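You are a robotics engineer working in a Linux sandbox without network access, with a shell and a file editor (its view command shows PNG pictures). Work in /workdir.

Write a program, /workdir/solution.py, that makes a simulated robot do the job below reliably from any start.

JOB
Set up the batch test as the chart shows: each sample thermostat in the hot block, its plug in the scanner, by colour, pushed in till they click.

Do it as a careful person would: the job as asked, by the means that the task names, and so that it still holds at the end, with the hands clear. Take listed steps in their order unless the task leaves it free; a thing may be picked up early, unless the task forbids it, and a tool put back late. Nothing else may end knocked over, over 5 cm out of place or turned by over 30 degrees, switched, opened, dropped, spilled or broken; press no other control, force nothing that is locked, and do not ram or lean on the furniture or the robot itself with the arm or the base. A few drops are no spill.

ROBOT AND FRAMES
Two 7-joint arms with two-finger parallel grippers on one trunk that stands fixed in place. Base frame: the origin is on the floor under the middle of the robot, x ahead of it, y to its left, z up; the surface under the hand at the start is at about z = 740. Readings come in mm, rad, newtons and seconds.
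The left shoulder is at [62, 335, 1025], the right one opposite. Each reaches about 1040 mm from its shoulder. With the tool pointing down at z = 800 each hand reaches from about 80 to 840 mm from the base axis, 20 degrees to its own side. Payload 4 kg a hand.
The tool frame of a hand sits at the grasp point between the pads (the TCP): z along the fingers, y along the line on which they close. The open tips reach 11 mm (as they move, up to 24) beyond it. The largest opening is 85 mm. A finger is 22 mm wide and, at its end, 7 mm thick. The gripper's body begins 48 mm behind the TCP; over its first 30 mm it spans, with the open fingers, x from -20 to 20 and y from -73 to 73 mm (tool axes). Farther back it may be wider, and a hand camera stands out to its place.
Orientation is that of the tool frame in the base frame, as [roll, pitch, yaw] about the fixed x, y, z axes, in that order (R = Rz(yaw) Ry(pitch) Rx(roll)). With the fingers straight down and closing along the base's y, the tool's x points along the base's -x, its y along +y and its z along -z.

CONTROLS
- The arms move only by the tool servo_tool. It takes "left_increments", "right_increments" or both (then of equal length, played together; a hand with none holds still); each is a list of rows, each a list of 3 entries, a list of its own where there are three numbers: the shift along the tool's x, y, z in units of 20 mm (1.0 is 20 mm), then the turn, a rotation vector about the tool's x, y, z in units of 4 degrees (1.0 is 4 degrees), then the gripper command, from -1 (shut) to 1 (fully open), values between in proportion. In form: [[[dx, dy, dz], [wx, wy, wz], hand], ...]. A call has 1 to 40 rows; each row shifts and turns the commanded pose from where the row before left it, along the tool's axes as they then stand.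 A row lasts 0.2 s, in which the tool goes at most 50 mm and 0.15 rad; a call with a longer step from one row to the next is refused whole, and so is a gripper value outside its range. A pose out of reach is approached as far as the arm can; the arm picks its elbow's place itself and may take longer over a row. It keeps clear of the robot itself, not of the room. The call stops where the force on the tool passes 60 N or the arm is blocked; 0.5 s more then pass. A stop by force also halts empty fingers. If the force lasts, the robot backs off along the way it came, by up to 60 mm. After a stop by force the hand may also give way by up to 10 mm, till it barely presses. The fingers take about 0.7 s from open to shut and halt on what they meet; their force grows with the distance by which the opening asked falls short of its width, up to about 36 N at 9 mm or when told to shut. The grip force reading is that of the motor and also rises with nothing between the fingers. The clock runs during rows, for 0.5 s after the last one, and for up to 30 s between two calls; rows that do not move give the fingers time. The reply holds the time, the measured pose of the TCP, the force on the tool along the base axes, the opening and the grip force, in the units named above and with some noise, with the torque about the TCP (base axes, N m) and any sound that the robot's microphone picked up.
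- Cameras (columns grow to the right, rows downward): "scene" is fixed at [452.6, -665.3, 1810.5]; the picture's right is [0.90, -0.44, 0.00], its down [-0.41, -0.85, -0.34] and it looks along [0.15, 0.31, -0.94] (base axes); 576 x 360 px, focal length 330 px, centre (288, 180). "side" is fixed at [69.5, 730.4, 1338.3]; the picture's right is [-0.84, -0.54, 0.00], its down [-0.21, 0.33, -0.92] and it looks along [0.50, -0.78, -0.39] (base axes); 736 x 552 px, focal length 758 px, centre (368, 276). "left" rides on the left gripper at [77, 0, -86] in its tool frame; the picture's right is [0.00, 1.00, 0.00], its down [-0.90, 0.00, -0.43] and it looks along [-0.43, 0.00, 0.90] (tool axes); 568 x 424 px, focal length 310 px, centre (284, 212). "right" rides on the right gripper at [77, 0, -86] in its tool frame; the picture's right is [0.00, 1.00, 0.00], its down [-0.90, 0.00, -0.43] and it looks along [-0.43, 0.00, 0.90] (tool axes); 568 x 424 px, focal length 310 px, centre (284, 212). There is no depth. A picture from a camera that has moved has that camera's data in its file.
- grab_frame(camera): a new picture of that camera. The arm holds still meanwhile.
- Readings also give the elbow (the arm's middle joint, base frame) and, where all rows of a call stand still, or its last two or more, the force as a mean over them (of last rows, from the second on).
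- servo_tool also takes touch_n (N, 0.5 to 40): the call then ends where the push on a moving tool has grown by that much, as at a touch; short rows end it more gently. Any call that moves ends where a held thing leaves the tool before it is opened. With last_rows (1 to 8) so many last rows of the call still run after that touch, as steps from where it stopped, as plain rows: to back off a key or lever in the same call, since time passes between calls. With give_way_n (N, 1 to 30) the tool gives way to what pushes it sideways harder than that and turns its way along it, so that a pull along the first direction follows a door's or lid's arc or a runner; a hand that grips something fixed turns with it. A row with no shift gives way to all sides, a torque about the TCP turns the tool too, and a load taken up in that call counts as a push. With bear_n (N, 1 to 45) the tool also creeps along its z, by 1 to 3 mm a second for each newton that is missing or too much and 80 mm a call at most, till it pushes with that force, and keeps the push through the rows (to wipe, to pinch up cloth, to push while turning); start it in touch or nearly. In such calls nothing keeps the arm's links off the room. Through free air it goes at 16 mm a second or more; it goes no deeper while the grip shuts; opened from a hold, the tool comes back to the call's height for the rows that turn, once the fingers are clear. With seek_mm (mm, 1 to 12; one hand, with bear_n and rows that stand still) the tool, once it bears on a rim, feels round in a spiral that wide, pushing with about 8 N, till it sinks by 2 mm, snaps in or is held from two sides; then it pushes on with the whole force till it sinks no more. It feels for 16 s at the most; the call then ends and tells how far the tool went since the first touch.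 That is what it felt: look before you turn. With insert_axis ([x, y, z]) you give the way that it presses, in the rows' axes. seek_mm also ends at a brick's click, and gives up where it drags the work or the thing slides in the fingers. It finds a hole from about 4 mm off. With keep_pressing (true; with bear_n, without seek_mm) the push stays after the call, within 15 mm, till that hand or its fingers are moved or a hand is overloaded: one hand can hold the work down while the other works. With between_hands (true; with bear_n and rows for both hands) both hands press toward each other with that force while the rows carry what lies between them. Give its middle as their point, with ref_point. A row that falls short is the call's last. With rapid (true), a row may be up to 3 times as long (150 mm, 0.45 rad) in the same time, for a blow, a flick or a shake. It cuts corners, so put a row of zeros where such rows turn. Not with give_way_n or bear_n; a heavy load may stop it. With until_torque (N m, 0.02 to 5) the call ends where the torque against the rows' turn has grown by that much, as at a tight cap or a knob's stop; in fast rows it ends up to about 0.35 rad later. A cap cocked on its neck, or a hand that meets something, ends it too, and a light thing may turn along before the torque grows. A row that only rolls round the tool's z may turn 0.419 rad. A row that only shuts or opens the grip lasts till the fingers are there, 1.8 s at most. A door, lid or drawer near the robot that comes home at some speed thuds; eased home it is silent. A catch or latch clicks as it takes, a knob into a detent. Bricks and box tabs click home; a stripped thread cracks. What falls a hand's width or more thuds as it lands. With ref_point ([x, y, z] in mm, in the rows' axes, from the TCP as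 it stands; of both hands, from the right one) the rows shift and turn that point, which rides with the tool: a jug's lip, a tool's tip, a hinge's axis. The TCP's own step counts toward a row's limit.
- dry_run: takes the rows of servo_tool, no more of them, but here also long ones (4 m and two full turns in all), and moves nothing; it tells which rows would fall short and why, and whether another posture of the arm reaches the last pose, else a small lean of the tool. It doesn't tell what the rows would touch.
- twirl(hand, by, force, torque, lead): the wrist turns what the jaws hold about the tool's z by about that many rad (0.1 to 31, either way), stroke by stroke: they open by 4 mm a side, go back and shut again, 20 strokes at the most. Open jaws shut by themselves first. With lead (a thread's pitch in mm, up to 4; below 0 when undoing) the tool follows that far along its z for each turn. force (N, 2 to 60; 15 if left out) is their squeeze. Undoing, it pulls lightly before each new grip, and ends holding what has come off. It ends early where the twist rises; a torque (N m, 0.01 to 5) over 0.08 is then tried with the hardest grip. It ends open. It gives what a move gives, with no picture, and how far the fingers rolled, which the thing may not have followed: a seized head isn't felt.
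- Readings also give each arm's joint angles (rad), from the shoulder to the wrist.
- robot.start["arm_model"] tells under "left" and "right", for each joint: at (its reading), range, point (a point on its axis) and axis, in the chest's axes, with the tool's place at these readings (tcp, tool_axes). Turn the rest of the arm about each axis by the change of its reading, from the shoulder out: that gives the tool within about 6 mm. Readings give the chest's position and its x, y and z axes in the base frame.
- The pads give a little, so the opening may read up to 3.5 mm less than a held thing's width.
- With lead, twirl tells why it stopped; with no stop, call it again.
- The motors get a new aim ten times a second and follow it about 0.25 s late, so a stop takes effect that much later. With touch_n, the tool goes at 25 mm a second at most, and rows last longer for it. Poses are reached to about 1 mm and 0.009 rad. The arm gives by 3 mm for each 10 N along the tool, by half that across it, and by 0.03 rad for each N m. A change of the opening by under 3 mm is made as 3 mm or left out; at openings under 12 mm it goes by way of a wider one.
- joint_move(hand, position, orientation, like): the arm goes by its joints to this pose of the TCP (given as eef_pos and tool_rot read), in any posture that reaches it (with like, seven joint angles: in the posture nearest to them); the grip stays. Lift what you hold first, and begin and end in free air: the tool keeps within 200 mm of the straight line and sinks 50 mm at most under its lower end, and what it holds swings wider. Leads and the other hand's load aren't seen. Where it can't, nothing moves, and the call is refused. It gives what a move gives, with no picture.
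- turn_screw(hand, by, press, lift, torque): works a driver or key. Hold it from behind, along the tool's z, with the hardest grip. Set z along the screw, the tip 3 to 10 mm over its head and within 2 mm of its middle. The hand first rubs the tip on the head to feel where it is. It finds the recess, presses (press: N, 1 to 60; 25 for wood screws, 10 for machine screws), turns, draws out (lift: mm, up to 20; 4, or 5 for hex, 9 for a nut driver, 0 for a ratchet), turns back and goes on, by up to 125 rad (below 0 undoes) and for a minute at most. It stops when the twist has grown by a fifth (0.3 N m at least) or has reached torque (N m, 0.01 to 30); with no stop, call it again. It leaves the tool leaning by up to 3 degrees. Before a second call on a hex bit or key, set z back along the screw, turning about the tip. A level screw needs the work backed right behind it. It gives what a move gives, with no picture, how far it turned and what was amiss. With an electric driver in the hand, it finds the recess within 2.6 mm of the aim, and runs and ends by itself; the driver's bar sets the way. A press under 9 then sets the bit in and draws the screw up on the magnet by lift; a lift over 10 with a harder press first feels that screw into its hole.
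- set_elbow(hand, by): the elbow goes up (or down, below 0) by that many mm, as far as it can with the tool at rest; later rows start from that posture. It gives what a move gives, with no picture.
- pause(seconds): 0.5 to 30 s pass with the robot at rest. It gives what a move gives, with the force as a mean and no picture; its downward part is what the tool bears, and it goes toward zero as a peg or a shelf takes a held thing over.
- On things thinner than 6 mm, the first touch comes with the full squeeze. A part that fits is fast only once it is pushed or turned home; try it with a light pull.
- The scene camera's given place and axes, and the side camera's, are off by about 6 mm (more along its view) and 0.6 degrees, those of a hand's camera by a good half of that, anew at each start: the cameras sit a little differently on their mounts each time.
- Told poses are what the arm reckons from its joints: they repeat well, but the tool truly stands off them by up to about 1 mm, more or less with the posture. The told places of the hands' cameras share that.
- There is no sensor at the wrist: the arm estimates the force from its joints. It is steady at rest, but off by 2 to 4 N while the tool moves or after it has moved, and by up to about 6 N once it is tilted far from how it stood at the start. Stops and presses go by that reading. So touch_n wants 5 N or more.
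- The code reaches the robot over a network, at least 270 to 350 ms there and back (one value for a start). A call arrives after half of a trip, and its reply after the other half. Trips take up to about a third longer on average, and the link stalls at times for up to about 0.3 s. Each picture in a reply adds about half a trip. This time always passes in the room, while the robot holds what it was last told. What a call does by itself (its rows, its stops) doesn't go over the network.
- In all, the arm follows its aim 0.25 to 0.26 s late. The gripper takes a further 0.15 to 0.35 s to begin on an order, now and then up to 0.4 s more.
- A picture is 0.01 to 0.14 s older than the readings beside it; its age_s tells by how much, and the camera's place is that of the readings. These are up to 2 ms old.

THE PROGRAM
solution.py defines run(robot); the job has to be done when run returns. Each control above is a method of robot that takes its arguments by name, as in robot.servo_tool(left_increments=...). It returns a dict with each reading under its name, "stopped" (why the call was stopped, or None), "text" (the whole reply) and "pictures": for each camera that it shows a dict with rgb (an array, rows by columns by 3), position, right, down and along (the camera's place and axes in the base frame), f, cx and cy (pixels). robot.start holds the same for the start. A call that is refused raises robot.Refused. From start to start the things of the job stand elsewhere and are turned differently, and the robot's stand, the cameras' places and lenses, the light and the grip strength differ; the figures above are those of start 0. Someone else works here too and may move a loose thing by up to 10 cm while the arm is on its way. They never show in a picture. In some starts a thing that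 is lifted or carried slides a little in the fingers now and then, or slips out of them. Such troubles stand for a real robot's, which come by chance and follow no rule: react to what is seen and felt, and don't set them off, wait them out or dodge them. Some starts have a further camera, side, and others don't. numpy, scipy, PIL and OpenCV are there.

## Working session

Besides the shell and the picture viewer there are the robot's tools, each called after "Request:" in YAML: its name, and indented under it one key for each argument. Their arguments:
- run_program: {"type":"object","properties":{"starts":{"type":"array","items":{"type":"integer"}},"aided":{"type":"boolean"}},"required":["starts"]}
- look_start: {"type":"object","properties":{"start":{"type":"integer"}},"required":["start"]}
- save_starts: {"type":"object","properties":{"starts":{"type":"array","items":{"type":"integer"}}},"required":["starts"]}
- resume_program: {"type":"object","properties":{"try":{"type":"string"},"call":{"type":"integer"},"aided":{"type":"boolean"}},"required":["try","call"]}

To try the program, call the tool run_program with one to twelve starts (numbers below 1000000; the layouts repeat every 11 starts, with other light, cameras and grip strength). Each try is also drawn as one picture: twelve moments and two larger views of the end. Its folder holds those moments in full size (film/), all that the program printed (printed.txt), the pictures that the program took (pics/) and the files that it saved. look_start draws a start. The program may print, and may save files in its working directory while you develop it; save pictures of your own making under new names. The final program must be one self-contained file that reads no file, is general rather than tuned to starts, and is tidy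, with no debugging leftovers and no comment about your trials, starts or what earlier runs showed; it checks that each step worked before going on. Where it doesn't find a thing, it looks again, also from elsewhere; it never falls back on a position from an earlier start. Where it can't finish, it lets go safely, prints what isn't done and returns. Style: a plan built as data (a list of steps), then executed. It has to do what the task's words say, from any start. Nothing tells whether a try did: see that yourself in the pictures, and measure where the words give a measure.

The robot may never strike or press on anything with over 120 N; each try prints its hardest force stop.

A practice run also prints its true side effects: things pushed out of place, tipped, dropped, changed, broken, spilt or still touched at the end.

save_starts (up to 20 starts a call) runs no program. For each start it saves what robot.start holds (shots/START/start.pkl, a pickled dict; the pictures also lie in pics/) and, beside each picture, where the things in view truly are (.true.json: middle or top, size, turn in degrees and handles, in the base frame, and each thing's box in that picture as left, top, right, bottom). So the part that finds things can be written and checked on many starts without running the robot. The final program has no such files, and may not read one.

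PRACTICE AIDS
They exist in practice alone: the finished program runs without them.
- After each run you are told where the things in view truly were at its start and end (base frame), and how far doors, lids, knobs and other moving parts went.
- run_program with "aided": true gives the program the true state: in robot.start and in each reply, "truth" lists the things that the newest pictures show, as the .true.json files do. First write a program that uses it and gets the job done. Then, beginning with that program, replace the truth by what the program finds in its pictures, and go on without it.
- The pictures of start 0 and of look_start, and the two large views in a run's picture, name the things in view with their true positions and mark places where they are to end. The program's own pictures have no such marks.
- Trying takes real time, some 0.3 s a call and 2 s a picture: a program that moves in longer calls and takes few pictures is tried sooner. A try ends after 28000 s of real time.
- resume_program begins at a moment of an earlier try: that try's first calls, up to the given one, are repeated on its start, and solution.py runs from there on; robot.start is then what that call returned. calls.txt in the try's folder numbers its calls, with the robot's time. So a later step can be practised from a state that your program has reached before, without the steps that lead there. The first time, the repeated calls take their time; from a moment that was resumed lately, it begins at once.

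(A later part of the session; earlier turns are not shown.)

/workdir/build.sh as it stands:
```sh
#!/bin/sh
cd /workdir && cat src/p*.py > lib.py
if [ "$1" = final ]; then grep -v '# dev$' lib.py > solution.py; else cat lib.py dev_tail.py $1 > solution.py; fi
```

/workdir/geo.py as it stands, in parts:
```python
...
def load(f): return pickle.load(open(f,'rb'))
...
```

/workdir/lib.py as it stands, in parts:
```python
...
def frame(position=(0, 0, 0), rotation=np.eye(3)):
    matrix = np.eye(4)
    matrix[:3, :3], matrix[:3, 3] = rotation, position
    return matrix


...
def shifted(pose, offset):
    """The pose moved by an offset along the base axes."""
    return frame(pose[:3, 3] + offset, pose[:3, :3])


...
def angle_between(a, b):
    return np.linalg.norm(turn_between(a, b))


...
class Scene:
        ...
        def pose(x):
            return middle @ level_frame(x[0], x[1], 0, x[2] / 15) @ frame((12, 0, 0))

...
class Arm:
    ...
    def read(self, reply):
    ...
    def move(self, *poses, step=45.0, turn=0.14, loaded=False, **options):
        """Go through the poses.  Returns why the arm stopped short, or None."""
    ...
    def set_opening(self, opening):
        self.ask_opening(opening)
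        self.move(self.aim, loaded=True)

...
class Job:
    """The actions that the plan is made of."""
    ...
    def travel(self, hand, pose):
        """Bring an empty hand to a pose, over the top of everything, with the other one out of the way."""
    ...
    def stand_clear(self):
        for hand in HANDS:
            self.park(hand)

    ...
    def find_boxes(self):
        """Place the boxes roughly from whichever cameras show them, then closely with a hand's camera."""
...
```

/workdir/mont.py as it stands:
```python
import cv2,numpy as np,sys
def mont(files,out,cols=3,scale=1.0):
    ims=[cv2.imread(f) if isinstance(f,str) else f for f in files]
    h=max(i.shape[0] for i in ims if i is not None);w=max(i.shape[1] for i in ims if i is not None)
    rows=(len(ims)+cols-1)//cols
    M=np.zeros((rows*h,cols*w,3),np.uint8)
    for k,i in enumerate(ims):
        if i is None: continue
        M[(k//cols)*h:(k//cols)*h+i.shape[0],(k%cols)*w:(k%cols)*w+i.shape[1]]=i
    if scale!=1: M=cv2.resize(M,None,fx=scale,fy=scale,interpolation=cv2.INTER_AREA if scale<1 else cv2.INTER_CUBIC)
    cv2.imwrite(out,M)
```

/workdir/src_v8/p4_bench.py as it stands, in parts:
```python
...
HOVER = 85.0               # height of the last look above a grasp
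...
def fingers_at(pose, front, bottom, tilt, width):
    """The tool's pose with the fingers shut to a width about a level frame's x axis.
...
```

```bash
cd /workdir && sed -n 240,335p runs/036_start82/dev.txt | cut -c1-200; echo ...; sed -n 393,432p runs/036_start82/dev.txt | cut -c1-200
```

```text
 pins {('green', 'thermostat'): set(), ('green', 'plug'): set()} 0
 order Step(action='plug_in', arguments=(('green', 'plug'),), failures=0) []
  ('green', 'plug') plan right take_home (135-560j) heading -8 tilt 20 opening 27 cost 0.0 route 0.05 [ 82.-565.j -75.-580.j -75.-299.j] z 130
   .403 picture right plug_in/line_up/confirm/picture_from None
   .412 picture right plug_in/perform/take_home/carry None
  in hand 0.0 0.0 12.7 [ 1.3 -1.6  2.9]
   push [-9.5 -1.4 -0.3] [-6.   0.2  6.7] 12.7 False
   push [-7.1 -0.4  1.8] [-6.9  2.3 10.4] 13.3 False
   push [-6.6 -0.1  2.2] [-8.6  0.1  4.8] 13.3 False
   push [-5.3 -0.1  2.3] [-12.   -0.6   6.1] 13.3 False
   push [-5.  -0.1  2.4] [-14.6  -0.9   5.6] 13.3 False
   push [-4.6 -0.1  2.4] [-18.6  -0.4   7. ] 13.3 False
   push [-4.4 -0.   2.6] [-22.1  -1.    6.7] 13.3 False
   push [-3.9 -0.1  2.7] [-24.8  -0.4   6.2] 13.3 False
   push [-3.5 -0.   3.1] [-25.2  -2.1   6.4] 13.3 False
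   push [-3.2 -0.   3.3] [-25.7  -1.4   7.8] 13.3 False
   push [-3.  -0.   3.5] [-26.2  -1.7   8.2] 13.3 False
   push [-2.8  0.1  3.6] [-26.   -2.4   7.2] 13.3 False
   push [-2.6  0.   3.9] [-26.2  -1.8   6.6] 13.3 False
   .428 servo_tool right plug_in/perform/take_home/insert/press/move 848.6 [358.2, -632.4, 811.7] 13.3 [-1.8, 1.3, 4.0] stopped in row 2 (right hand): the arm was blocked; the commanded pose is now th
   push [-2.3  0.   4.1] [-2.2 -0.4  4. ] 13.3 False
   push [-2.1 -0.   4.3] [-6.1 -0.4  4. ] 13.3 False
   push [-2.  -0.   4.4] [-9.8  0.4  5.7] 13.3 False
   push [-1.8 -0.   4.6] [-13.2  -0.4   5. ] 13.3 False
   push [-1.7 -0.   4.8] [-18.6  -0.6   7.5] 13.3 False
   push [-1.6 -0.2  4.9] [-22.2   0.1   7.2] 13.3 False
   push [-1.4 -0.2  5.1] [-25.7  -1.4   6.8] 13.3 False
   push [-1.1 -0.2  5.4] [-26.4  -0.4   6.2] 13.3 False
   push [-0.6 -0.1  5.8] [-26.9  -0.6   8. ] 13.3 False
   .443 picture right plug_in/depth/depths/picture_of None
 marks 5 [283.38593693 211.82646442]
 depths plug {'green': np.float64(-5.5)}
   .446 picture right plug_in/depth/depths/picture_of None
 marks 4 [283.6533815  211.63963652]
 depths plug {'green': np.float64(-5.5)}
   push [-7.7  0.4 -0.1] [2.8 0.2 1.3] 4.8 False
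   push [-5.4  0.6 -0. ] [1.8 0.5 1.6] 4.8 False
   push [-5.   0.1 -1.3] [-3.1 -0.   1.3] 1.2 False
   push [-4.4  0.1 -1.8] [-6.4  0.1  1.2] 0.8 False
   push [-4.4 -0.1 -2.4] [-9.7  0.4  1.1] 0.8 False
   push [-3.8 -0.2 -3.2] [-12.7   0.2   1.2] 0.8 False
   push [-3.4  0.1 -3.9] [-16.5   0.4   1.2] 0.8 False
   push [-3.   0.  -4.5] [-20.9  -0.8   2. ] 0.8 False
   push [-2.8  0.1 -4.6] [-23.3  -0.4   2.3] 0.8 False
   push [-2.6 -0.1 -5. ] [-23.3  -0.8   2.9] 0.8 False
   push [-2.4  0.  -5.3] [-23.2  -0.3   3.1] 0.8 False
   push [-1.8  0.1 -6.4] [-23.3   0.1   3.4] 0.8 False
   push [-1.7  0.2 -7. ] [-23.6  -1.4   2.9] 0.8 False
   push [-1.5  0.2 -7.5] [-23.8  -0.9   2.9] 0.8 False
   .466 servo_tool right plug_in/push_from_behind/press/move 902.3 [343.9, -617.8, 795.7] 1.2 [-0.7, 1.6, 3.2] stopped in row 2 (right hand): the arm was blocked; the commanded pose is now the measure
   push [-2.3  0.1 -7.5] [-1.6  0.6  3.2] 1.2 False
   push [-2.   0.3 -9.8] [-4.  -0.4 -0.1] 0.8 False
   push [ -1.4  -0.2 -10.3] [-8.1 -0.  -0.2] 0.8 False
   push [ -1.2  -0.2 -10.8] [-11.   -0.5   0. ] 0.8 False
   push [ -0.8  -0.2 -12. ] [-15.7  -0.6  -0.5] 0.8 False
   push [ -0.7  -0.2 -12.3] [-19.7   0.1  -0.4] 0.8 False
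   push [ -0.3  -0.1 -12.7] [-22.9  -0.4   0.6] 0.8 False
   push [ -0.1  -0.1 -13.1] [-24.7  -1.1   1.1] 0.4 False
   .480 picture right plug_in/depth/depths/picture_of None
 marks 5 [282.88713365 211.78684299]
 depths plug {'green': np.float64(-6.25)}
   .483 picture right plug_in/depth/depths/picture_of None
 marks 4 [283.5414393  211.99027227]
 depths plug {'green': np.float64(-6.25)}
   push [-8.2  0.4 -0.4] [ 1.3 -1.2  1. ] 3.2 False
   push [-6.4  0.1 -0.7] [-1.3 -0.6  1.5] 3.2 False
   push [-6.  -0.1 -1.1] [-5.5 -1.6  1. ] 0.0 False
   push [-5.7 -0.1 -0.9] [-9.6 -1.   2. ] 0.0 False
   push [-5.6  0.2 -1.9] [-13.6  -2.5   2.7] 0.0 False
   push [-5.4  0.1 -2.2] [-17.1  -2.1   2.8] 0.0 False
   push [-5.2  0.2 -2.3] [-20.1  -2.5   2.6] 0.0 False
   push [-4.8  0.3 -3.2] [-23.4  -1.8   3. ] 0.0 False
   push [-4.7  0.1 -3.5] [-24.6  -1.4   3.5] 0.0 False
   push [-4.3  0.1 -4. ] [-25.   -2.9   3.5] 0.0 False
   push [-4.   0.3 -4.8] [-25.   -2.8   2.9] 0.0 False
   push [-3.8  0.4 -5.2] [-24.9  -2.7   3.4] 0.0 False
   push [-3.5  0.4 -6. ] [-25.3  -2.7   3.7] 0.0 False
   .502 servo_tool right plug_in/push_from_behind/press/move 953.8 [342.0, -616.4, 796.8] 0.0 [-1.9, 0.4, 0.7] stopped in row 2 (right hand): the arm was blocked; the commanded pose is now the measure
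   push [-4.6 -0.2 -6.4] [-1.6 -1.1  0.7] 0.0 False
   push [-4.2  0.1 -7.7] [-5.9 -1.2  0.6] 0.0 False
   push [-4.   0.  -8.7] [-9.5 -1.   0.6] 0.0 False
   push [ -3.6   0.  -10. ] [-13.3  -0.8   0.3] 0.0 False
   push [ -3.1   0.2 -11.1] [-16.1  -1.8   0.2] 0.0 False
   push [ -2.6   0.1 -12.5] [-19.5  -1.4   0.5] 0.0 False
   push [ -2.    0.1 -13.2] [-22.1  -1.7   0.4] 0.0 False
   push [ -1.5   0.1 -14.3] [-22.9  -1.6   0.2] 0.0 False
   push [ -0.9   0.1 -15.4] [-23.5  -1.6   0.4] 0.0 False
   .517 picture right plug_in/depth/depths/picture_of None
 marks 5 [282.65817854 211.4982315 ]
 depths plug {'green': np.float64(-5.75)}
   .520 picture right plug_in/depth/depths/picture_of None
 marks 4 [283.83300967 211.49403709]
 depths plug {'green': np.float64(-5.75)}
plug_in green plug: it does not go home
 order Step(action='plug_in', arguments=(('green', 'plug'),), failures=1) []
   .523 picture right plug_in/depth/depths/picture_of None
...
plug_in green plug: it does not go home
 order Step(action='connect', arguments=('green',), failures=0) []
 pins {('green', 'thermostat'): set()} 0
 order Step(action='plug_in', arguments=(('green', 'thermostat'),), failures=0) []
  ('green', 'thermostat') plan right take_home (140-516j) heading -6 tilt 20 opening 32 cost 0.0 route 0.05 [ 86.-521.j -75.-536.j -75. -21.j] z 130
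   .611 picture right plug_in/line_up/confirm/picture_from None
  ('green', 'thermostat') plan right take_home (130-515j) heading -38 tilt 20 opening 32 cost 0.0 route 0.05 [ 79.-520.j -75.-535.j -75. -21.j] z 130
   .614 picture right plug_in/line_up/confirm/picture_from None
   .624 picture right plug_in/perform/take_home/carry None
  in hand 0.0 0.0 17.9 [ 0.  -1.6  2. ]
   push [-10.1  -0.1   0. ] [-2.1 -2.   2.3] 17.9 False
   push [-8.6  0.2  0.1] [-5.3 -3.   3.9] 17.9 False
   push [-6.5 -0.1  0.2] [-6.6 -2.2  3.6] 17.9 False
   push [-5.9  0.   0.3] [-11.6  -2.7   5.1] 17.9 False
   push [-4.7  0.   0.5] [-14.1  -2.4   4.2] 17.9 False
   push [-4.6  0.   0.5] [-17.6  -2.8   5.2] 17.9 False
   .633 servo_tool right plug_in/perform/take_home/insert/press/move 1163.6 [556.7, -437.9, 807.8] 17.9 [-11.8, 10.1, 2.6] None snap
   push [-0.1 -0.1  0.4] [-15.5  -1.2   2.6] 17.9 True
   push [-0.   0.1  0.4] [-18.9  -1.2   3.5] 17.9 True
   .640 picture right plug_in/depth/depths/picture_of None
 marks 4 [283.49547878 211.32379438]
 depths thermostat {'green': np.float64(-1.0)}
 order Step(action='inspect', arguments=(3,), failures=0) []
   .643 picture right inspect/depths/picture_of/picture_from None
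 marks 4 [283.16302739 211.78711602]
 depths thermostat {'red': np.float64(-0.25), 'orange': np.float64(-0.5), 'yellow': np.float64(-0.75), 'green': np.float64(-0.75), 'blue': np.float64(-0.5), 'white': np.float64(-0.25)}
   .646 picture right inspect/depths/picture_of/picture_from None
 marks 5 [283.7265531  212.01235721]
 depths plug {'red': np.float64(0.0), 'orange': np.float64(-0.25), 'yellow': np.float64(0.0), 'green': None, 'blue': np.float64(0.25), 'white': np.float64(0.25)}
 order Step(action='plug_in', arguments=(('green', 'plug'),), failures=0) []
   .649 picture right plug_in/depth/depths/picture_of None
 marks 5 [283.33432626 211.87025582]
 depths plug {'green': None}
   .652 picture right plug_in/depth/depths/picture_of None
 marks 4 [283.44043921 211.8013179 ]
 depths plug {'green': None}
plug_in green plug: it did not stay in its socket
 order Step(action='plug_in', arguments=(('green', 'plug'),), failures=1) []
   .655 picture right plug_in/line_up/search/look_at None
   .658 picture right plug_in/line_up/search/look_at None
```

```bash
cd /workdir && cat view.py | head -50; python view.py 036_start82 403 412 443 446 480 520
```

```text
"""view.py RUN n n n ... [--raw] [--crop] : montage of logged pictures with detections"""
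from lib import *
import pickle,sys,glob
from mont import mont
np.set_printoptions(precision=1,suppress=True,linewidth=170)
def load(run,n):
    p=pickle.load(open(glob.glob(f'runs/{run}/p{n:03d}.pkl')[0],'rb')); p['rgb']=cv2.imdecode(p['rgb'],1); return p
def log(run): return pickle.load(open(glob.glob(f'runs/{run}/log.pkl')[0],'rb'))
def picture(run,n,L=None):
    p=load(run,n); h=p['hand']; L=L or log(run)
    if h not in HANDS: return Picture(p),p
    st=[e[4] for e in L[:n] if h+'_eef_pos' in e[4]][-1]
    pic=Picture(p,frame(st[h+'_eef_pos'],Rotation.from_euler('xyz',st[h+'_tool_rot']).as_matrix()),st[h+'_opening'])
    if 'job' in p: pic.correct(p['job']['mounts'][h])
    return pic,p
def numbers(run): return sorted(int(f.split('/')[-1][1:-4]) for f in glob.glob(f'runs/{run}/p[0-9]*.pkl'))
def draw(pic,ends,sc=None):
    im=pic.rgb[...,::-1].astype(np.uint8).copy()
    for e in ends:
        s=SHAPES[e.name[1]]
        q=pic.project(apply(e.pose,[(-s.length,-s.width/2,s.height/2),(0,-s.width/2,s.height/2),(s.nose,0,0),(0,s.width/2,s.height/2),(-s.length,s.width/2,s.height/2)]))
        cv2.polylines(im,[(q*16).astype(np.int32)],True,(255,0,255),1,cv2.LINE_AA,4)
        cv2.putText(im,'%s%s %.2f'%(e.name[0][0],e.name[1][0],e.score),tuple((q[2]+[6,6]).astype(int)),0,.4,(0,255,255))
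    return im
def bench_of(p):
    b=Planner(p['job']['panels']['thermostat']); b.panels=p['job']['panels']; b.plugged=set(p['job']['plugged']); return b
PAINT=np.array([(40,40,230),(30,130,250),(40,220,240),(60,200,40),(230,110,40),(255,255,255),(40,40,40),(95,110,95)],np.uint8)
def plan(b,scale=0.75,chains=(),text='',ways=()):
    """plan view: x up, y left"""
    im=PAINT[b.cells].transpose(1,0,2)[::-1,::-1].copy()
    k=2; im=cv2.resize(im,None,fx=k,fy=k,interpolation=cv2.INTER_NEAREST)
    def px(z):
        z=np.asarray(z); o=(PLAN_VIEW[-1,-1]-z)/CELL; return (np.stack([o.imag+.5,o.real+.5],-1)*k*16).astype(np.int32)
    def line(z,c,closed=False,t=1): cv2.polylines(im,[px(z)],closed,tuple(int(v) for v in c),t,cv2.LINE_AA,4)
    for kind in KINDS:
        bx=BOXES[kind]; o=b.point(b.panels[kind]); line(o+np.array([-1j*bx.half_width,1j*bx.half_width,bx.depth+1j*bx.half_width,bx.depth-1j*bx.half_width]),(0,0,0),True,2)
    for name in NAMES:
        pose=b.pose_of(name)
        if pose is None: continue
        s=SHAPES[name[1]]; z=b.point(pose)+np.exp(1j*b.heading(pose))*np.array([-s.length-.5j*s.width,-.5j*s.width,s.nose,.5j*s.width,-s.length+.5j*s.width])
        cv2.fillPoly(im,[px(z)],tuple(int(v) for v in PAINT[COLOURS.index(name[0])]),cv2.LINE_AA,4); line(z,(0,0,0) if name[1]=='plug' else (200,200,200),True,2)
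    for c,ch in chains:
        for q in px(ch): cv2.circle(im,tuple(int(v) for v in q),3*16,tuple(int(v) for v in PAINT[COLOURS.index(c)]),1,cv2.LINE_AA,4)
    for w in ways: line(w,(255,0,255),False,1)
    im=cv2.resize(im,None,fx=scale/2*1,fy=scale/2*1,interpolation=cv2.INTER_AREA)
    cv2.putText(im,text,(5,14),0,.45,(255,255,255)); return im
if __name__=='__main__':
    run=sys.argv[1]; out=[]; L=log(run)
    for n in [int(a) for a in sys.argv[2:] if a.isdigit()]:
        pic,p=picture(run,n,L)
```

View /workdir/v/a.png

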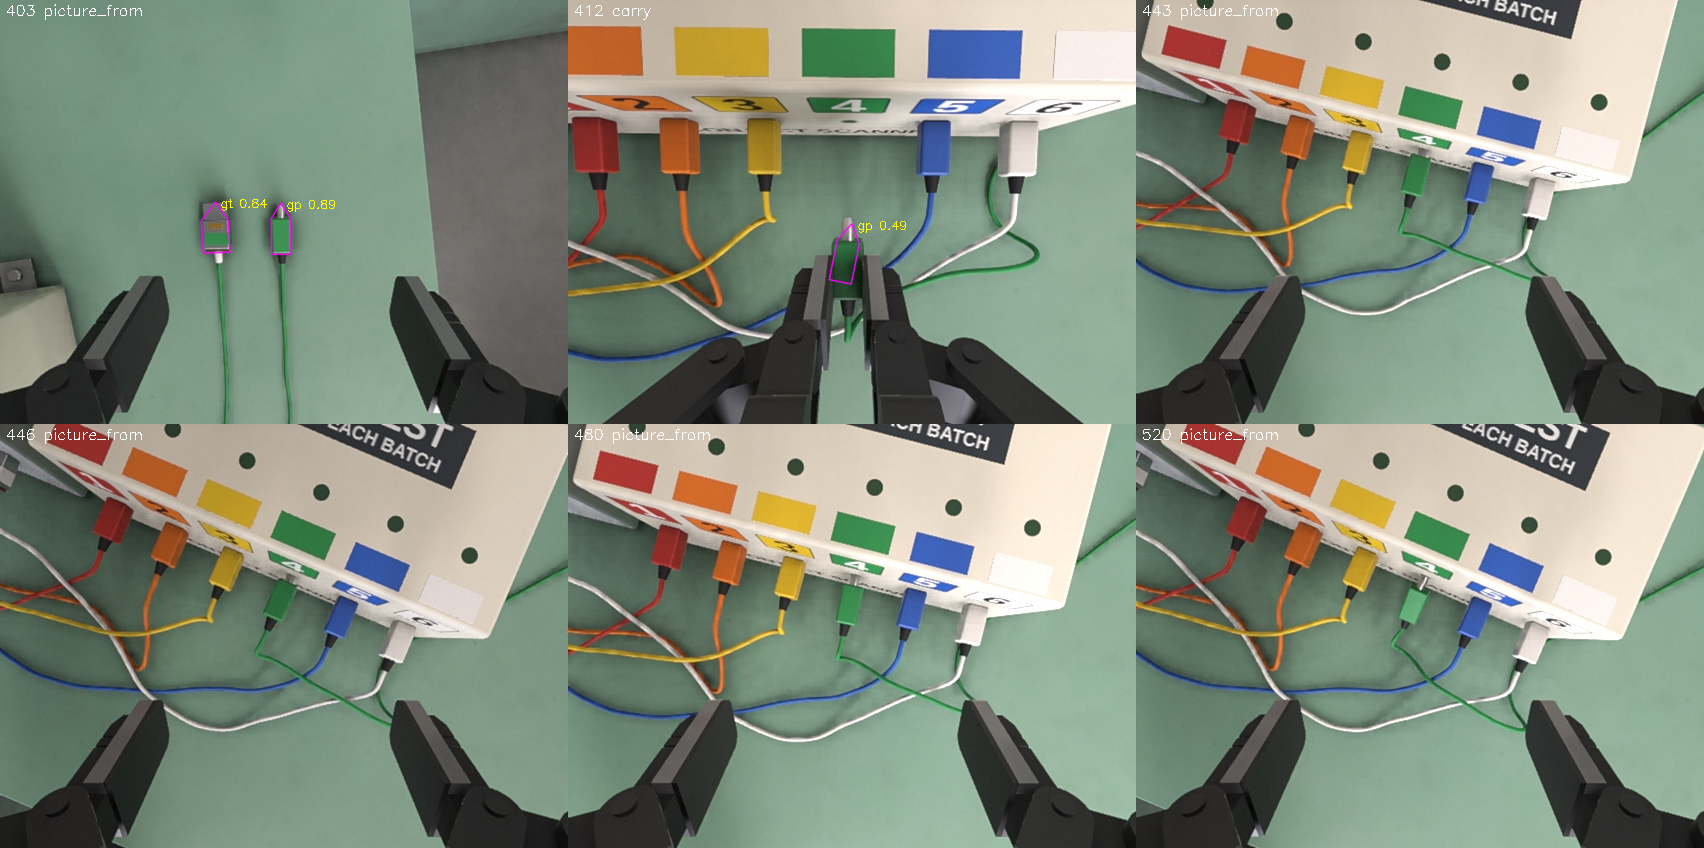

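```bash
cd /workdir && cat > tq.py <<'E'
import sys,pickle
from lib import *
np.set_printoptions(precision=2,suppress=True,linewidth=200)
L=pickle.load(open(f'runs/{sys.argv[1]}/log.pkl','rb'))
for n,name,names,k,r in L:
    if int(sys.argv[2])<=n<=int(sys.argv[3]):
        h='left' if 'left_increments' in k or k.get('hand')=='left' else 'right'
        if h+'_eef_pos' not in r: continue
        R=Rotation.from_euler('xyz',r[h+'_tool_rot']).as_matrix()
        print(n,names[-2:],h,r[h+'_eef_pos'],'tilt %.1f'%np.degrees(np.arccos(-R[2,2])),r[h+'_wrist_force'],r[h+'_joint angles'],r[h+'_opening'],r.get('heard'))
E
python tq.py 036_start82 413 430; python tq.py 036_start82 450 467; sed -n 451,480p runs/036_start82/dev.txt | cut -c1-200
```

```text
413 ['insert', 'move'] right [347.5, -621.9, 807.7] tilt 20.2 [0.7, -0.4, 1.8] [-0.815, 0.496, -0.017, 2.313, -0.009, -0.019, 0.031] 12.7 None
414 ['insert', 'move'] right [351.0, -625.7, 808.0] tilt 20.2 [0.7, -0.2, 1.6] [-0.815, 0.499, -0.016, 2.297, -0.009, -0.007, 0.031] 12.7 None
415 ['insert', 'move'] right [352.1, -628.3, 807.3] tilt 20.1 [-4.1, 4.4, 6.7] [-0.822, 0.506, -0.021, 2.285, -0.009, 0.0, 0.031] 12.7 None
416 ['press', 'move'] right [354.5, -629.3, 809.4] tilt 19.7 [-3.2, 6.5, 10.4] [-0.82, 0.503, -0.021, 2.269, -0.009, 0.026, 0.031] 13.3 None
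417 ['press', 'move'] right [355.1, -629.5, 809.8] tilt 19.5 [-6.0, 6.1, 4.8] [-0.826, 0.503, -0.026, 2.264, -0.007, 0.037, 0.033] 13.3 None
418 ['press', 'move'] right [356.0, -630.4, 809.9] tilt 19.2 [-8.9, 8.0, 6.1] [-0.822, 0.504, -0.024, 2.255, -0.009, 0.047, 0.031] 13.3 None
419 ['press', 'move'] right [356.2, -630.6, 810.0] tilt 18.9 [-11.0, 9.7, 5.6] [-0.82, 0.504, -0.021, 2.25, -0.009, 0.059, 0.031] 13.3 None
420 ['press', 'move'] right [356.5, -630.9, 810.0] tilt 18.6 [-13.4, 12.9, 7.0] [-0.822, 0.504, -0.023, 2.241, -0.009, 0.072, 0.031] 13.3 None
421 ['press', 'move'] right [356.7, -631.0, 810.2] tilt 18.2 [-16.3, 14.9, 6.7] [-0.82, 0.506, -0.021, 2.234, -0.009, 0.086, 0.031] 13.3 None
422 ['press', 'move'] right [357.0, -631.4, 810.3] tilt 17.8 [-17.8, 17.3, 6.2] [-0.82, 0.506, -0.021, 2.225, -0.009, 0.099, 0.031] 13.3 None
423 ['press', 'move'] right [357.3, -631.6, 810.7] tilt 17.3 [-19.3, 16.3, 6.4] [-0.817, 0.508, -0.017, 2.215, -0.009, 0.119, 0.03] 13.3 None
424 ['press', 'move'] right [357.5, -631.8, 810.9] tilt 16.8 [-19.2, 17.2, 7.8] [-0.817, 0.508, -0.019, 2.206, -0.009, 0.134, 0.03] 13.3 None
425 ['press', 'move'] right [357.7, -632.0, 811.1] tilt 16.2 [-19.7, 17.3, 8.2] [-0.817, 0.51, -0.017, 2.194, -0.009, 0.155, 0.03] 13.3 None
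426 ['press', 'move'] right [357.9, -632.0, 811.2] tilt 15.8 [-20.1, 16.7, 7.2] [-0.815, 0.51, -0.017, 2.187, -0.009, 0.171, 0.03] 13.3 None
427 ['press', 'move'] right [358.0, -632.2, 811.5] tilt 15.2 [-19.8, 17.3, 6.6] [-0.817, 0.511, -0.017, 2.175, -0.009, 0.19, 0.03] 13.3 None
428 ['press', 'move'] right [358.2, -632.4, 811.7] tilt 14.7 [-1.8, 1.3, 4.0] [-0.815, 0.51, -0.016, 2.168, -0.01, 0.208, 0.03] 13.3 None
429 ['press', 'move'] right [358.3, -632.6, 811.9] tilt 14.4 [-4.6, 4.0, 4.0] [-0.813, 0.511, -0.016, 2.161, -0.01, 0.218, 0.03] 13.3 None
430 ['press', 'move'] right [358.4, -632.7, 812.0] tilt 14.1 [-6.7, 7.2, 5.7] [-0.815, 0.513, -0.016, 2.154, -0.01, 0.229, 0.03] 13.3 None
450 ['push_from_behind', 'move'] right [339.7, -614.0, 827.6] tilt 19.7 [0.6, -0.8, 1.2] [-0.796, 0.421, 0.003, 2.321, -0.052, 0.054, 0.065] 26.4 None
451 ['push_from_behind', 'move'] right [340.2, -613.6, 802.8] tilt 20.0 [2.1, -1.7, 1.4] [-0.817, 0.499, -0.021, 2.347, -0.051, -0.054, 0.065] 26.4 None
452 ['set_opening', 'move'] right [340.2, -613.8, 803.1] tilt 20.1 [2.1, -1.8, 1.3] [-0.817, 0.499, -0.021, 2.347, -0.051, -0.054, 0.065] 4.8 None
453 ['press', 'move'] right [342.0, -615.3, 803.2] tilt 20.0 [1.6, -0.9, 1.6] [-0.817, 0.501, -0.021, 2.339, -0.051, -0.049, 0.065] 4.8 None
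454 ['press', 'move'] right [342.0, -615.9, 801.9] tilt 19.6 [-2.2, 2.2, 1.3] [-0.808, 0.504, -0.012, 2.332, -0.052, -0.037, 0.063] 1.2 None
455 ['press', 'move'] right [342.4, -616.3, 801.4] tilt 19.2 [-4.4, 4.6, 1.2] [-0.806, 0.506, -0.01, 2.325, -0.052, -0.024, 0.063] 0.8 None
456 ['press', 'move'] right [342.2, -616.5, 800.8] tilt 18.9 [-6.6, 7.1, 1.1] [-0.808, 0.51, -0.01, 2.318, -0.052, -0.014, 0.065] 0.8 None
457 ['press', 'move'] right [342.6, -617.0, 800.0] tilt 18.5 [-8.8, 9.1, 1.2] [-0.806, 0.511, -0.009, 2.311, -0.052, -0.003, 0.063] 0.8 None
458 ['press', 'move'] right [343.1, -617.1, 799.3] tilt 18.2 [-11.4, 12.0, 1.2] [-0.808, 0.515, -0.009, 2.304, -0.052, 0.007, 0.065] 0.8 None
459 ['press', 'move'] right [343.3, -617.4, 798.7] tilt 17.8 [-15.3, 14.2, 2.0] [-0.803, 0.517, -0.005, 2.297, -0.054, 0.017, 0.063] 0.8 None
460 ['press', 'move'] right [343.5, -617.5, 798.6] tilt 17.4 [-16.7, 16.2, 2.3] [-0.805, 0.518, -0.005, 2.288, -0.052, 0.031, 0.063] 0.8 None
461 ['press', 'move'] right [343.5, -617.7, 798.2] tilt 17.0 [-17.1, 15.9, 2.9] [-0.801, 0.52, -0.003, 2.281, -0.054, 0.044, 0.063] 0.8 None
462 ['press', 'move'] right [343.7, -617.8, 797.9] tilt 16.5 [-16.6, 16.2, 3.1] [-0.803, 0.522, -0.003, 2.271, -0.052, 0.061, 0.063] 0.8 None
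463 ['press', 'move'] right [344.2, -618.2, 796.8] tilt 16.0 [-16.4, 16.6, 3.4] [-0.803, 0.525, -0.003, 2.262, -0.052, 0.077, 0.063] 0.8 None
464 ['press', 'move'] right [344.4, -618.2, 796.2] tilt 15.4 [-17.7, 15.7, 2.9] [-0.798, 0.529, 0.002, 2.251, -0.054, 0.093, 0.061] 0.8 None
465 ['press', 'move'] right [344.5, -618.3, 795.7] tilt 14.9 [-17.5, 16.2, 2.9] [-0.799, 0.532, 0.0, 2.243, -0.052, 0.11, 0.061] 0.8 None
466 ['press', 'move'] right [343.9, -617.8, 795.7] tilt 14.0 [-0.7, 1.6, 3.2] [-0.798, 0.531, 0.002, 2.231, -0.052, 0.134, 0.061] 1.2 None
467 ['press', 'move'] right [344.2, -617.9, 793.4] tilt 13.9 [-3.1, 2.5, -0.1] [-0.801, 0.538, 0.0, 2.229, -0.056, 0.134, 0.059] 0.8 None
  ('green', 'plug') plan right take_home (-76-278j) heading -62 tilt 15 opening 27 cost 1.0 route 0.00 [-70.-299.j -50.-299.j] z 62
   .720 picture right plug_in/line_up/confirm/picture_from None
   .729 picture right plug_in/perform/take_home/carry None
  in hand 0.0 0.0 13.3 [ 0.9 -1.5  0.3]
   push [-8.1 -0.1 -0.1] [-3.3 -1.3  2.5] 13.3 False
   push [-7.   0.2  0.1] [-5.5 -0.8  3.6] 13.3 False
   push [-6.  0. -0.] [-8.6 -1.3  3.6] 13.3 False
   push [-5.5 -0.1  0.1] [-11.2  -0.5   4.8] 13.3 False
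   push [-5.   0.1  0.5] [-14.4  -0.6   4.6] 12.7 False
   push [-4.2 -0.1  0.6] [-18.2   0.1   6.2] 12.7 False
   push [-3.6 -0.1  0.8] [-20.4  -0.2   5.7] 12.7 False
   .739 servo_tool right plug_in/perform/take_home/insert/press/move 1354.9 [361.3, -635.5, 807.7] 12.7 [-13.4, 12.6, 1.9] None snap
   push [ 0.2 -0.1  0.3] [-18.4  -0.6   1.9] 12.7 True
   push [ 0.3 -0.1  0.4] [-24.7  -0.7   4.3] 12.7 True
   .746 picture right plug_in/depth/depths/picture_of None
 marks 5 [284.01432624 211.5934007 ]
 depths plug {'green': np.float64(0.25)}
 order Step(action='inspect', arguments=(2,), failures=0) []
   .749 picture right inspect/depths/picture_of/picture_from None
 marks 5 [283.28321999 211.84830617]
 depths thermostat {'red': np.float64(0.0), 'orange': np.float64(-0.5), 'yellow': np.float64(-0.75), 'green': np.float64(-0.75), 'blue': np.float64(-0.5), 'white': np.float64(-0.5)}
   .752 picture right inspect/depths/picture_of/picture_from None
 marks 5 [283.16629275 211.65387278]
 depths plug {'red': np.float64(0.0), 'orange': np.float64(-0.25), 'yellow': np.float64(-0.25), 'green': np.float64(0.5), 'blue': np.float64(0.25), 'white': np.float64(0.25)}
 order Step(action='stand_clear', arguments=(), failures=0) []
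All twelve ends are plugged in.
```

```bash
cd /workdir && grep -n "^HOVER\|def fingers_at" -A6 src/p4_bench.py | head -40; cat > snapstat.py <<'E'
import glob,re,numpy as np
for run in sorted(glob.glob('runs/03[126]_start*')):
    t=open(run+'/dev.txt').read().split('\n'); last=None; out=[]
    for l in t:
        m=re.match(r'   push \[(.*?)\] \[(.*?)\] (\S+) (\w+)',l)
        if m:
            f=-float(m.group(2).split()[0])
            if m.group(4)=='True' and last is not None: out.append(last); last=None
            elif m.group(4)=='False': last=f
    s=int(run.split('start')[1])
    print(run[5:],s%11,'n',len(out),'median %.0f'%np.median(out) if out else '', np.sort(np.round(out)).astype(int))
E
python snapstat.py
cat > x_elbow.py <<'E'


def _plain_run(robot):
    job = Job(robot)
    job.find_boxes()
    bench = job.bench
    socket = bench.socket(("green", "plug"))
    tilt = np.radians(20)
    home = fingers_at(socket @ frame((0, 19, 0)), 0, -1 - 22 * np.sin(tilt), tilt, 6)
    start = shifted(home, -15 * socket[:3, 0])
    arm = job.travel("right", shifted(start, (0, 0, HOVER)))
    arm.set_opening(4)
    arm.move(start, step=10, touch_n=8)
    for by in (0, -20, -30, -40):
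        if by:
            r = arm.read(robot.set_elbow(hand="right", by=by))
            print("E", by, r["right_joint angles"], r["right_elbow"], r["right_eef_pos"], r["text"][:200])
        arm.move(shifted(home, -3 * socket[:3, 0]), step=3, touch_n=6)
        for i in range(18):
            arm.move(shifted(arm.aim, 3 * socket[:3, 0]), step=2, loaded=True)
            r = robot.log[-1][4]
            f = socket[:3, :3].T @ arm.force
            print("   P", np.round(socket[:3, :3].T @ (arm.pose[:3, 3] - home[:3, 3]), 1), np.round(f, 1), round(np.degrees(angle_between(arm.pose, home)), 1), r["right_joint angles"], r["right_elbow"])
            if -f[0] > 48 or angle_between(arm.pose, home) > 0.09:
                break
        arm.move(start, step=3)
    job.stand_clear()
E
./build.sh x_elbow.py
```

```text
3:HOVER = 85.0               # height of the last look above a grasp
4-CARRY_HEIGHTS = (62.0, 130.0)
5-SHIFT_HEIGHT = 18.0
6-SLIDING_PRESS = 2.5        # fingers that aim this far under an end's top press on it with a few newtons
7-APPROACH_GAP = 7.0         # between a nose and the panel before it is pushed in
8-SLACK_SPAN = 320.0         # a cord whose two boots are nearer together than this hangs slack
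9-PATIENCE = 11.0            # the highest cost of a grip that is tried before the end is brought to a better place
--
40:def fingers_at(pose, front, bottom, tilt, width):
41-    """The tool's pose with the fingers shut to a width about a level frame's x axis.
42-
43-    Their foremost corners lie at x = front, their lowest ones at z = bottom."""
44-    rotation = hand_down(yaw_of(pose), tilt)
45-    tips = apply(pose, (front - 11 * np.cos(tilt), 0, bottom + 11 * np.sin(tilt)))
46-    return frame(tips - tip_reach(width) * rotation[:, 2], rotation)
031_start55 0 n 12 median 12 [ 7  8  9 10 10 11 13 14 14 15 19 19]
031_start56 1 n 12 median 16 [ 8 12 14 15 16 16 17 17 18 19 21 24]
031_start57 2 n 12 median 16 [10 10 11 13 14 15 17 17 18 19 21 25]
031_start58 3 n 12 median 15 [10 11 12 13 13 15 16 16 16 21 26 37]
031_start59 4 n 12 median 15 [ 8  9 10 11 13 15 15 16 16 19 20 24]
031_start60 5 n 12 median 13 [10 10 10 11 12 12 14 14 14 16 17 18]
031_start61 6 n 12 median 16 [ 8 11 11 13 14 16 16 16 16 17 20 22]
031_start62 7 n 12 median 14 [ 6 10 11 11 12 13 14 16 17 17 18 21]
031_start63 8 n 12 median 17 [13 14 16 16 16 17 17 18 18 19 19 28]
031_start64 9 n 12 median 19 [ 8 10 10 13 15 19 19 21 22 22 26 26]
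031_start65 10 n 12 median 15 [11 14 14 15 15 15 15 18 18 19 19 25]
032_start66 0 n 12 median 17 [10 11 11 14 14 16 18 19 20 20 21 22]
032_start67 1 n 12 median 13 [ 8  8 11 12 12 12 13 14 16 19 21 22]
032_start68 2 n 12 median 16 [ 9 11 12 13 13 15 16 16 20 20 21 21]
032_start69 3 n 12 median 14 [10 10 12 12 13 14 15 16 17 17 18 18]
032_start70 4 n 12 median 12 [ 7  7  8 10 11 12 12 14 18 18 20 31]
032_start71 5 n 11 median 13 [10 12 13 13 13 13 13 14 14 16 20]
032_start72 6 n 12 median 14 [10 11 12 12 14 14 14 16 16 18 20 22]
032_start73 7 n 12 median 12 [ 6  7  8  8 10 12 12 12 17 18 19 21]
032_start74 8 n 12 median 16 [11 12 13 13 14 15 17 17 18 20 21 21]
032_start75 9 n 12 median 14 [11 12 12 13 14 14 14 16 17 18 18 20]
032_start76 10 n 12 median 14 [ 9 10 10 11 11 13 15 15 19 19 20 21]
036_start77 0 n 12 median 15 [10 11 12 14 14 14 15 15 17 17 21 21]
036_start78 1 n 12 median 14 [10 11 11 12 13 13 15 17 17 19 20 22]
036_start79 2 n 12 median 17 [11 11 15 16 17 17 17 17 18 20 20 21]
036_start80 3 n 12 median 16 [11 12 13 15 16 16 17 18 18 19 20 22]
036_start81 4 n 12 median 15 [ 9  9 10 11 11 12 18 20 20 22 23 47]
036_start82 5 n 12 median 12 [ 8 10 11 11 11 12 12 15 18 18 19 20]
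036_start83 6 n 12 median 14 [ 8 10 11 12 13 14 14 15 15 16 19 24]
036_start84 7 n 12 median 15 [ 7 10 12 12 14 15 15 18 18 20 21 24]
036_start85 8 n 12 median 16 [11 13 14 16 16 16 16 17 20 21 22 46]
036_start86 9 n 12 median 18 [11 12 14 14 15 17 18 20 21 22 23 25]
036_start87 10 n 12 median 14 [ 9 10 10 10 12 13 15 16 18 20 21 21]
```

Request:
run_program:
  starts: [82]

```text
start 82: the program ran to its end; ended at 142 s after 82 calls; force stops 0; side effects: none; picture: runs/037_start82/film.png
truly, at the start (base frame, mm): red test lead middle [539.0, -195.0, 740.0]; red sample thermostat middle [643.0, -251.0, 746.0], turned -129.0 degrees; red test plug middle [615.0, -284.0, 745.0], turned -129.0 degrees; orange test lead middle [403.0, -466.0, 742.0]; orange sample thermostat middle [560.0, -304.0, 745.0], turned -44.0 degrees; orange test plug middle [246.0, -629.0, 745.0], turned 136.0 degrees; yellow test lead middle [723.0, -300.0, 742.0]; yellow sample thermostat middle [828.0, -347.0, 745.0], turned -125.0 degrees; yellow test plug middle [801.0, -382.0, 745.0], turned -125.0 degrees; green test lead middle [229.0, -821.0, 742.0]; green sample thermostat middle [318.0, -899.0, 745.0], turned -142.0 degrees; green test plug middle [282.0, -924.0, 745.0], turned -142.0 degrees; blue test lead middle [360.0, -446.0, 742.0]; blue sample thermostat middle [507.0, -273.0, 745.0], turned -40.0 degrees; blue test plug middle [214.0, -618.0, 745.0], turned 140.0 degrees; white test lead middle [185.0, -646.0, 742.0]
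truly, at the end (base frame, mm): red test lead middle [539.0, -195.0, 740.0]; red sample thermostat middle [643.0, -251.0, 746.0], turned -129.0 degrees; red test plug middle [615.0, -284.0, 745.0], turned -129.0 degrees; orange test lead middle [403.0, -466.0, 742.0]; orange sample thermostat middle [560.0, -304.0, 745.0], turned -44.0 degrees; orange test plug middle [246.0, -629.0, 745.0], turned 136.0 degrees; yellow test lead middle [723.0, -300.0, 742.0]; yellow sample thermostat middle [828.0, -347.0, 745.0], turned -125.0 degrees; yellow test plug middle [801.0, -382.0, 745.0], turned -125.0 degrees; green test lead middle [229.0, -821.0, 742.0]; green sample thermostat middle [318.0, -899.0, 745.0], turned -142.0 degrees; green test plug middle [282.0, -924.0, 745.0], turned -142.0 degrees; blue test lead middle [360.0, -446.0, 742.0]; blue sample thermostat middle [507.0, -273.0, 745.0], turned -40.0 degrees; blue test plug middle [214.0, -618.0, 745.0], turned 140.0 degrees; white test lead middle [185.0, -646.0, 742.0]
left_grasp_force: 0.0
E -40 [0.068, 0.834, 1.206, 2.323, -1.616, 0.775, 1.489] [375.9, -318.1, 1302.9] [365.1, -612.2, 803.0] time: 
left_eef_pos: [330.1, 599.8, 1060.1]
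left_tool_rot: [-3.14, 0.002, 0.396]
left_wrist_force: [0.7, -0.3, -1.9]
left_wrist_torque: [0.23, -0.01, -0.01]
left_opening: 85.2
left_grasp_force: 0
```

```bash
cd /workdir && grep "^E\|^   P" runs/037_start82/dev.txt | cut -c1-170
```

```text
   P [ 0.2  0.4 -0.8] [0.4 1.6 1.8] 0.1 [-0.74, 0.534, -0.005, 2.246, -2.101, -0.026, 2.053] [215.0, -477.9, 1386.9]
   P [ 0.2  0.4 -0.5] [-4.5  2.3  3.9] 0.3 [-0.757, 0.534, -0.03, 2.243, -2.101, -0.04, 2.056] [212.1, -481.1, 1387.0]
   P [ 0.3  0.4 -0.5] [-10.8   2.3   6.6] 0.5 [-0.784, 0.538, -0.065, 2.234, -2.103, -0.061, 2.061] [208.0, -486.0, 1387.0]
   P [ 0.4  0.5 -0.4] [-14.2   1.9   8.4] 0.7 [-0.799, 0.539, -0.087, 2.231, -2.107, -0.075, 2.065] [206.1, -488.0, 1385.9]
   P [ 0.5  0.5 -0.3] [-18.7   2.3  10.3] 0.9 [-0.82, 0.541, -0.113, 2.225, -2.11, -0.091, 2.072] [203.1, -492.0, 1386.0]
   P [ 0.5  0.5 -0.4] [-24.8   2.2  13.1] 1.3 [-0.843, 0.545, -0.145, 2.217, -2.115, -0.112, 2.08] [200.1, -496.0, 1385.0]
   P [ 0.7  0.5 -0.4] [-28.6   2.8  14.5] 1.5 [-0.857, 0.546, -0.164, 2.213, -2.121, -0.126, 2.087] [198.0, -498.0, 1385.1]
   P [ 0.8  0.5 -0.3] [-34.8   2.4  17.2] 1.8 [-0.88, 0.55, -0.195, 2.204, -2.129, -0.147, 2.098] [195.0, -502.0, 1383.8]
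   P [ 0.9  0.5 -0.2] [-39.1   3.4  19.1] 2.1 [-0.899, 0.553, -0.22, 2.197, -2.136, -0.162, 2.11] [193.0, -506.0, 1383.0]
   P [ 1.   0.5 -0.1] [-42.3   3.2  20.4] 2.3 [-0.899, 0.555, -0.222, 2.194, -2.175, -0.168, 2.147] [193.0, -506.0, 1383.0]
   P [ 1.1  0.5 -0. ] [-48.2   3.1  23.3] 2.7 [-0.918, 0.559, -0.248, 2.185, -2.183, -0.188, 2.157] [190.1, -509.1, 1382.1]
E -20 [-0.239, 0.585, 0.674, 2.311, -1.621, 0.342, 1.536] [287.0, -391.9, 1372.9] [365.6, -612.7, 803.8] time: 72.8
   P [0.3 0.6 0.5] [0.3 0.3 0.9] 0.1 [-0.246, 0.6, 0.668, 2.264, -1.539, 0.347, 1.445] [292.1, -395.0, 1370.1]
   P [0.3 0.4 0.5] [-4.3  1.1  3. ] 0.2 [-0.248, 0.602, 0.67, 2.26, -1.518, 0.351, 1.426] [291.9, -396.0, 1369.1]
   P [0.5 0.4 0.6] [-10.5   0.9   5.8] 0.5 [-0.246, 0.604, 0.674, 2.253, -1.487, 0.356, 1.395] [293.0, -395.8, 1369.0]
   P [0.5 0.5 0.7] [-14.4   0.6   7.4] 0.7 [-0.244, 0.606, 0.677, 2.25, -1.47, 0.36, 1.375] [294.0, -395.0, 1369.0]
   P [0.6 0.4 0.7] [-21.1   0.8   9.8] 1.0 [-0.243, 0.607, 0.681, 2.243, -1.442, 0.365, 1.347] [294.1, -394.9, 1368.1]
   P [0.8 0.4 0.8] [-26.3   1.7  11.9] 1.3 [-0.241, 0.609, 0.686, 2.238, -1.417, 0.372, 1.325] [295.1, -395.0, 1368.0]
   P [0.8 0.6 0.9] [-29.9   1.   13.7] 1.5 [-0.237, 0.611, 0.691, 2.234, -1.398, 0.375, 1.306] [296.0, -394.0, 1367.1]
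   P [0.8 0.6 1. ] [-36.7   0.7  18.6] 1.7 [-0.236, 0.613, 0.696, 2.229, -1.381, 0.382, 1.286] [297.0, -394.0, 1367.0]
   P [1.  0.6 1. ] [-41.2   1.1  20.9] 2.0 [-0.234, 0.616, 0.702, 2.224, -1.36, 0.389, 1.267] [298.0, -393.9, 1366.0]
   P [1.1 0.6 1.1] [-44.8   0.8  22.5] 2.2 [-0.23, 0.618, 0.707, 2.218, -1.344, 0.394, 1.25] [299.1, -393.0, 1365.1]
   P [1.3 0.6 1.2] [-51.4   0.7  25.2] 2.6 [-0.225, 0.621, 0.716, 2.211, -1.319, 0.405, 1.223] [301.1, -392.0, 1364.0]
E -30 [-0.049, 0.693, 0.976, 2.316, -1.606, 0.557, 1.501] [332.0, -351.0, 1344.8] [365.5, -612.8, 804.3] time: 94.8
   P [0.1 0.5 1.3] [ 0.4 -0.3 -0.2] 0.1 [-0.059, 0.707, 0.965, 2.271, -1.564, 0.56, 1.445] [335.9, -354.8, 1340.8]
   P [0.4 0.5 1.4] [-6.6 -0.   2.3] 0.3 [-0.061, 0.709, 0.965, 2.264, -1.543, 0.564, 1.424] [337.0, -355.0, 1341.1]
   P [0.5 0.5 1.5] [-11.4   0.5   4.4] 0.6 [-0.063, 0.709, 0.967, 2.257, -1.525, 0.565, 1.408] [337.0, -356.0, 1341.2]
   P [0.5 0.5 1.5] [-15.3   0.1   5.8] 0.8 [-0.063, 0.71, 0.967, 2.253, -1.513, 0.567, 1.395] [337.0, -356.0, 1341.2]
   P [0.8 0.5 1.6] [-21.7  -0.1   8.4] 1.1 [-0.063, 0.71, 0.969, 2.246, -1.491, 0.571, 1.374] [337.1, -356.0, 1340.0]
   P [0.8 0.4 1.5] [-27.1   0.3  10.3] 1.4 [-0.065, 0.712, 0.969, 2.241, -1.477, 0.574, 1.36] [337.9, -356.1, 1339.9]
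   P [0.8 0.5 1.6] [-33.1  -0.9  14.3] 1.6 [-0.065, 0.714, 0.969, 2.236, -1.463, 0.576, 1.344] [337.9, -356.1, 1339.9]
   P [1.  0.5 1.7] [-38.1   0.   16.6] 1.9 [-0.065, 0.716, 0.97, 2.231, -1.447, 0.579, 1.33] [339.0, -356.1, 1338.9]
   P [1.  0.4 1.8] [-42.6   0.3  18.8] 2.2 [-0.059, 0.723, 0.984, 2.224, -1.435, 0.595, 1.318] [341.0, -355.0, 1337.0]
   P [1.2 0.4 1.9] [-48.1  -1.   20.8] 2.5 [-0.058, 0.724, 0.986, 2.218, -1.419, 0.6, 1.299] [342.1, -354.9, 1335.9]
E -40 [0.068, 0.834, 1.206, 2.323, -1.616, 0.775, 1.489] [375.9, -318.1, 1302.9] [365.1, -612.2, 803.0] time: 114.8
   P [-0.1  0.4 -0. ] [ 0.4 -0.7  1.6] 0.1 [0.054, 0.846, 1.194, 2.274, -1.588, 0.775, 1.44] [379.1, -322.3, 1299.0]
   P [0.3 0.5 0.1] [-5.7 -0.1  3.8] 0.2 [0.052, 0.846, 1.192, 2.269, -1.578, 0.777, 1.429] [379.2, -322.9, 1299.0]
   P [0.4 0.5 0.2] [-9.5 -0.2  4.7] 0.5 [0.051, 0.846, 1.192, 2.264, -1.566, 0.777, 1.419] [379.2, -322.9, 1299.0]
   P [0.5 0.5 0.3] [-15.8  -0.2   6.9] 0.8 [0.051, 0.846, 1.192, 2.257, -1.55, 0.778, 1.401] [379.2, -322.9, 1299.0]
   P [0.8 0.5 0.5] [-21.    0.    8.8] 1.1 [0.049, 0.846, 1.192, 2.251, -1.539, 0.78, 1.393] [378.9, -324.0, 1299.0]
   P [0.8 0.5 0.6] [-25.   -0.   10.1] 1.4 [0.047, 0.846, 1.19, 2.244, -1.527, 0.782, 1.381] [378.9, -324.0, 1299.0]
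   P [1.  0.5 0.7] [-32.3  -0.2  12.3] 1.8 [0.045, 0.846, 1.19, 2.238, -1.51, 0.784, 1.363] [378.8, -324.7, 1299.0]
   P [1.1 0.5 0.8] [-36.1  -0.8  13.7] 2.0 [0.045, 0.848, 1.19, 2.232, -1.499, 0.785, 1.353] [378.8, -324.7, 1299.0]
   P [1.3 0.5 0.9] [-41.7  -0.9  16. ] 2.4 [0.044, 0.848, 1.19, 2.225, -1.484, 0.787, 1.337] [379.9, -324.9, 1299.0]
   P [1.5 0.4 1. ] [-43.3   0.2  20.2] 2.7 [0.04, 0.848, 1.189, 2.218, -1.47, 0.791, 1.332] [379.9, -327.1, 1298.9]
   P [1.7 0.3 1.1] [-44.2   0.2  21.5] 3.3 [0.04, 0.85, 1.189, 2.208, -1.449, 0.792, 1.316] [379.9, -326.0, 1298.0]
   P [1.7 0.1 1.2] [-45.2   2.1  23.9] 3.8 [0.038, 0.85, 1.189, 2.201, -1.433, 0.794, 1.311] [380.0, -326.9, 1297.9]
   P [ 1.7 -1.4  1.1] [-44.2   1.6  24.9] 4.6 [0.042, 0.859, 1.199, 2.19, -1.415, 0.806, 1.304] [383.0, -326.0, 1295.0]
   P [ 1.9 -2.9  0.8] [-43.8   1.9  24.6] 5.5 [0.038, 0.862, 1.199, 2.18, -1.393, 0.81, 1.295] [383.0, -327.0, 1294.1]
```

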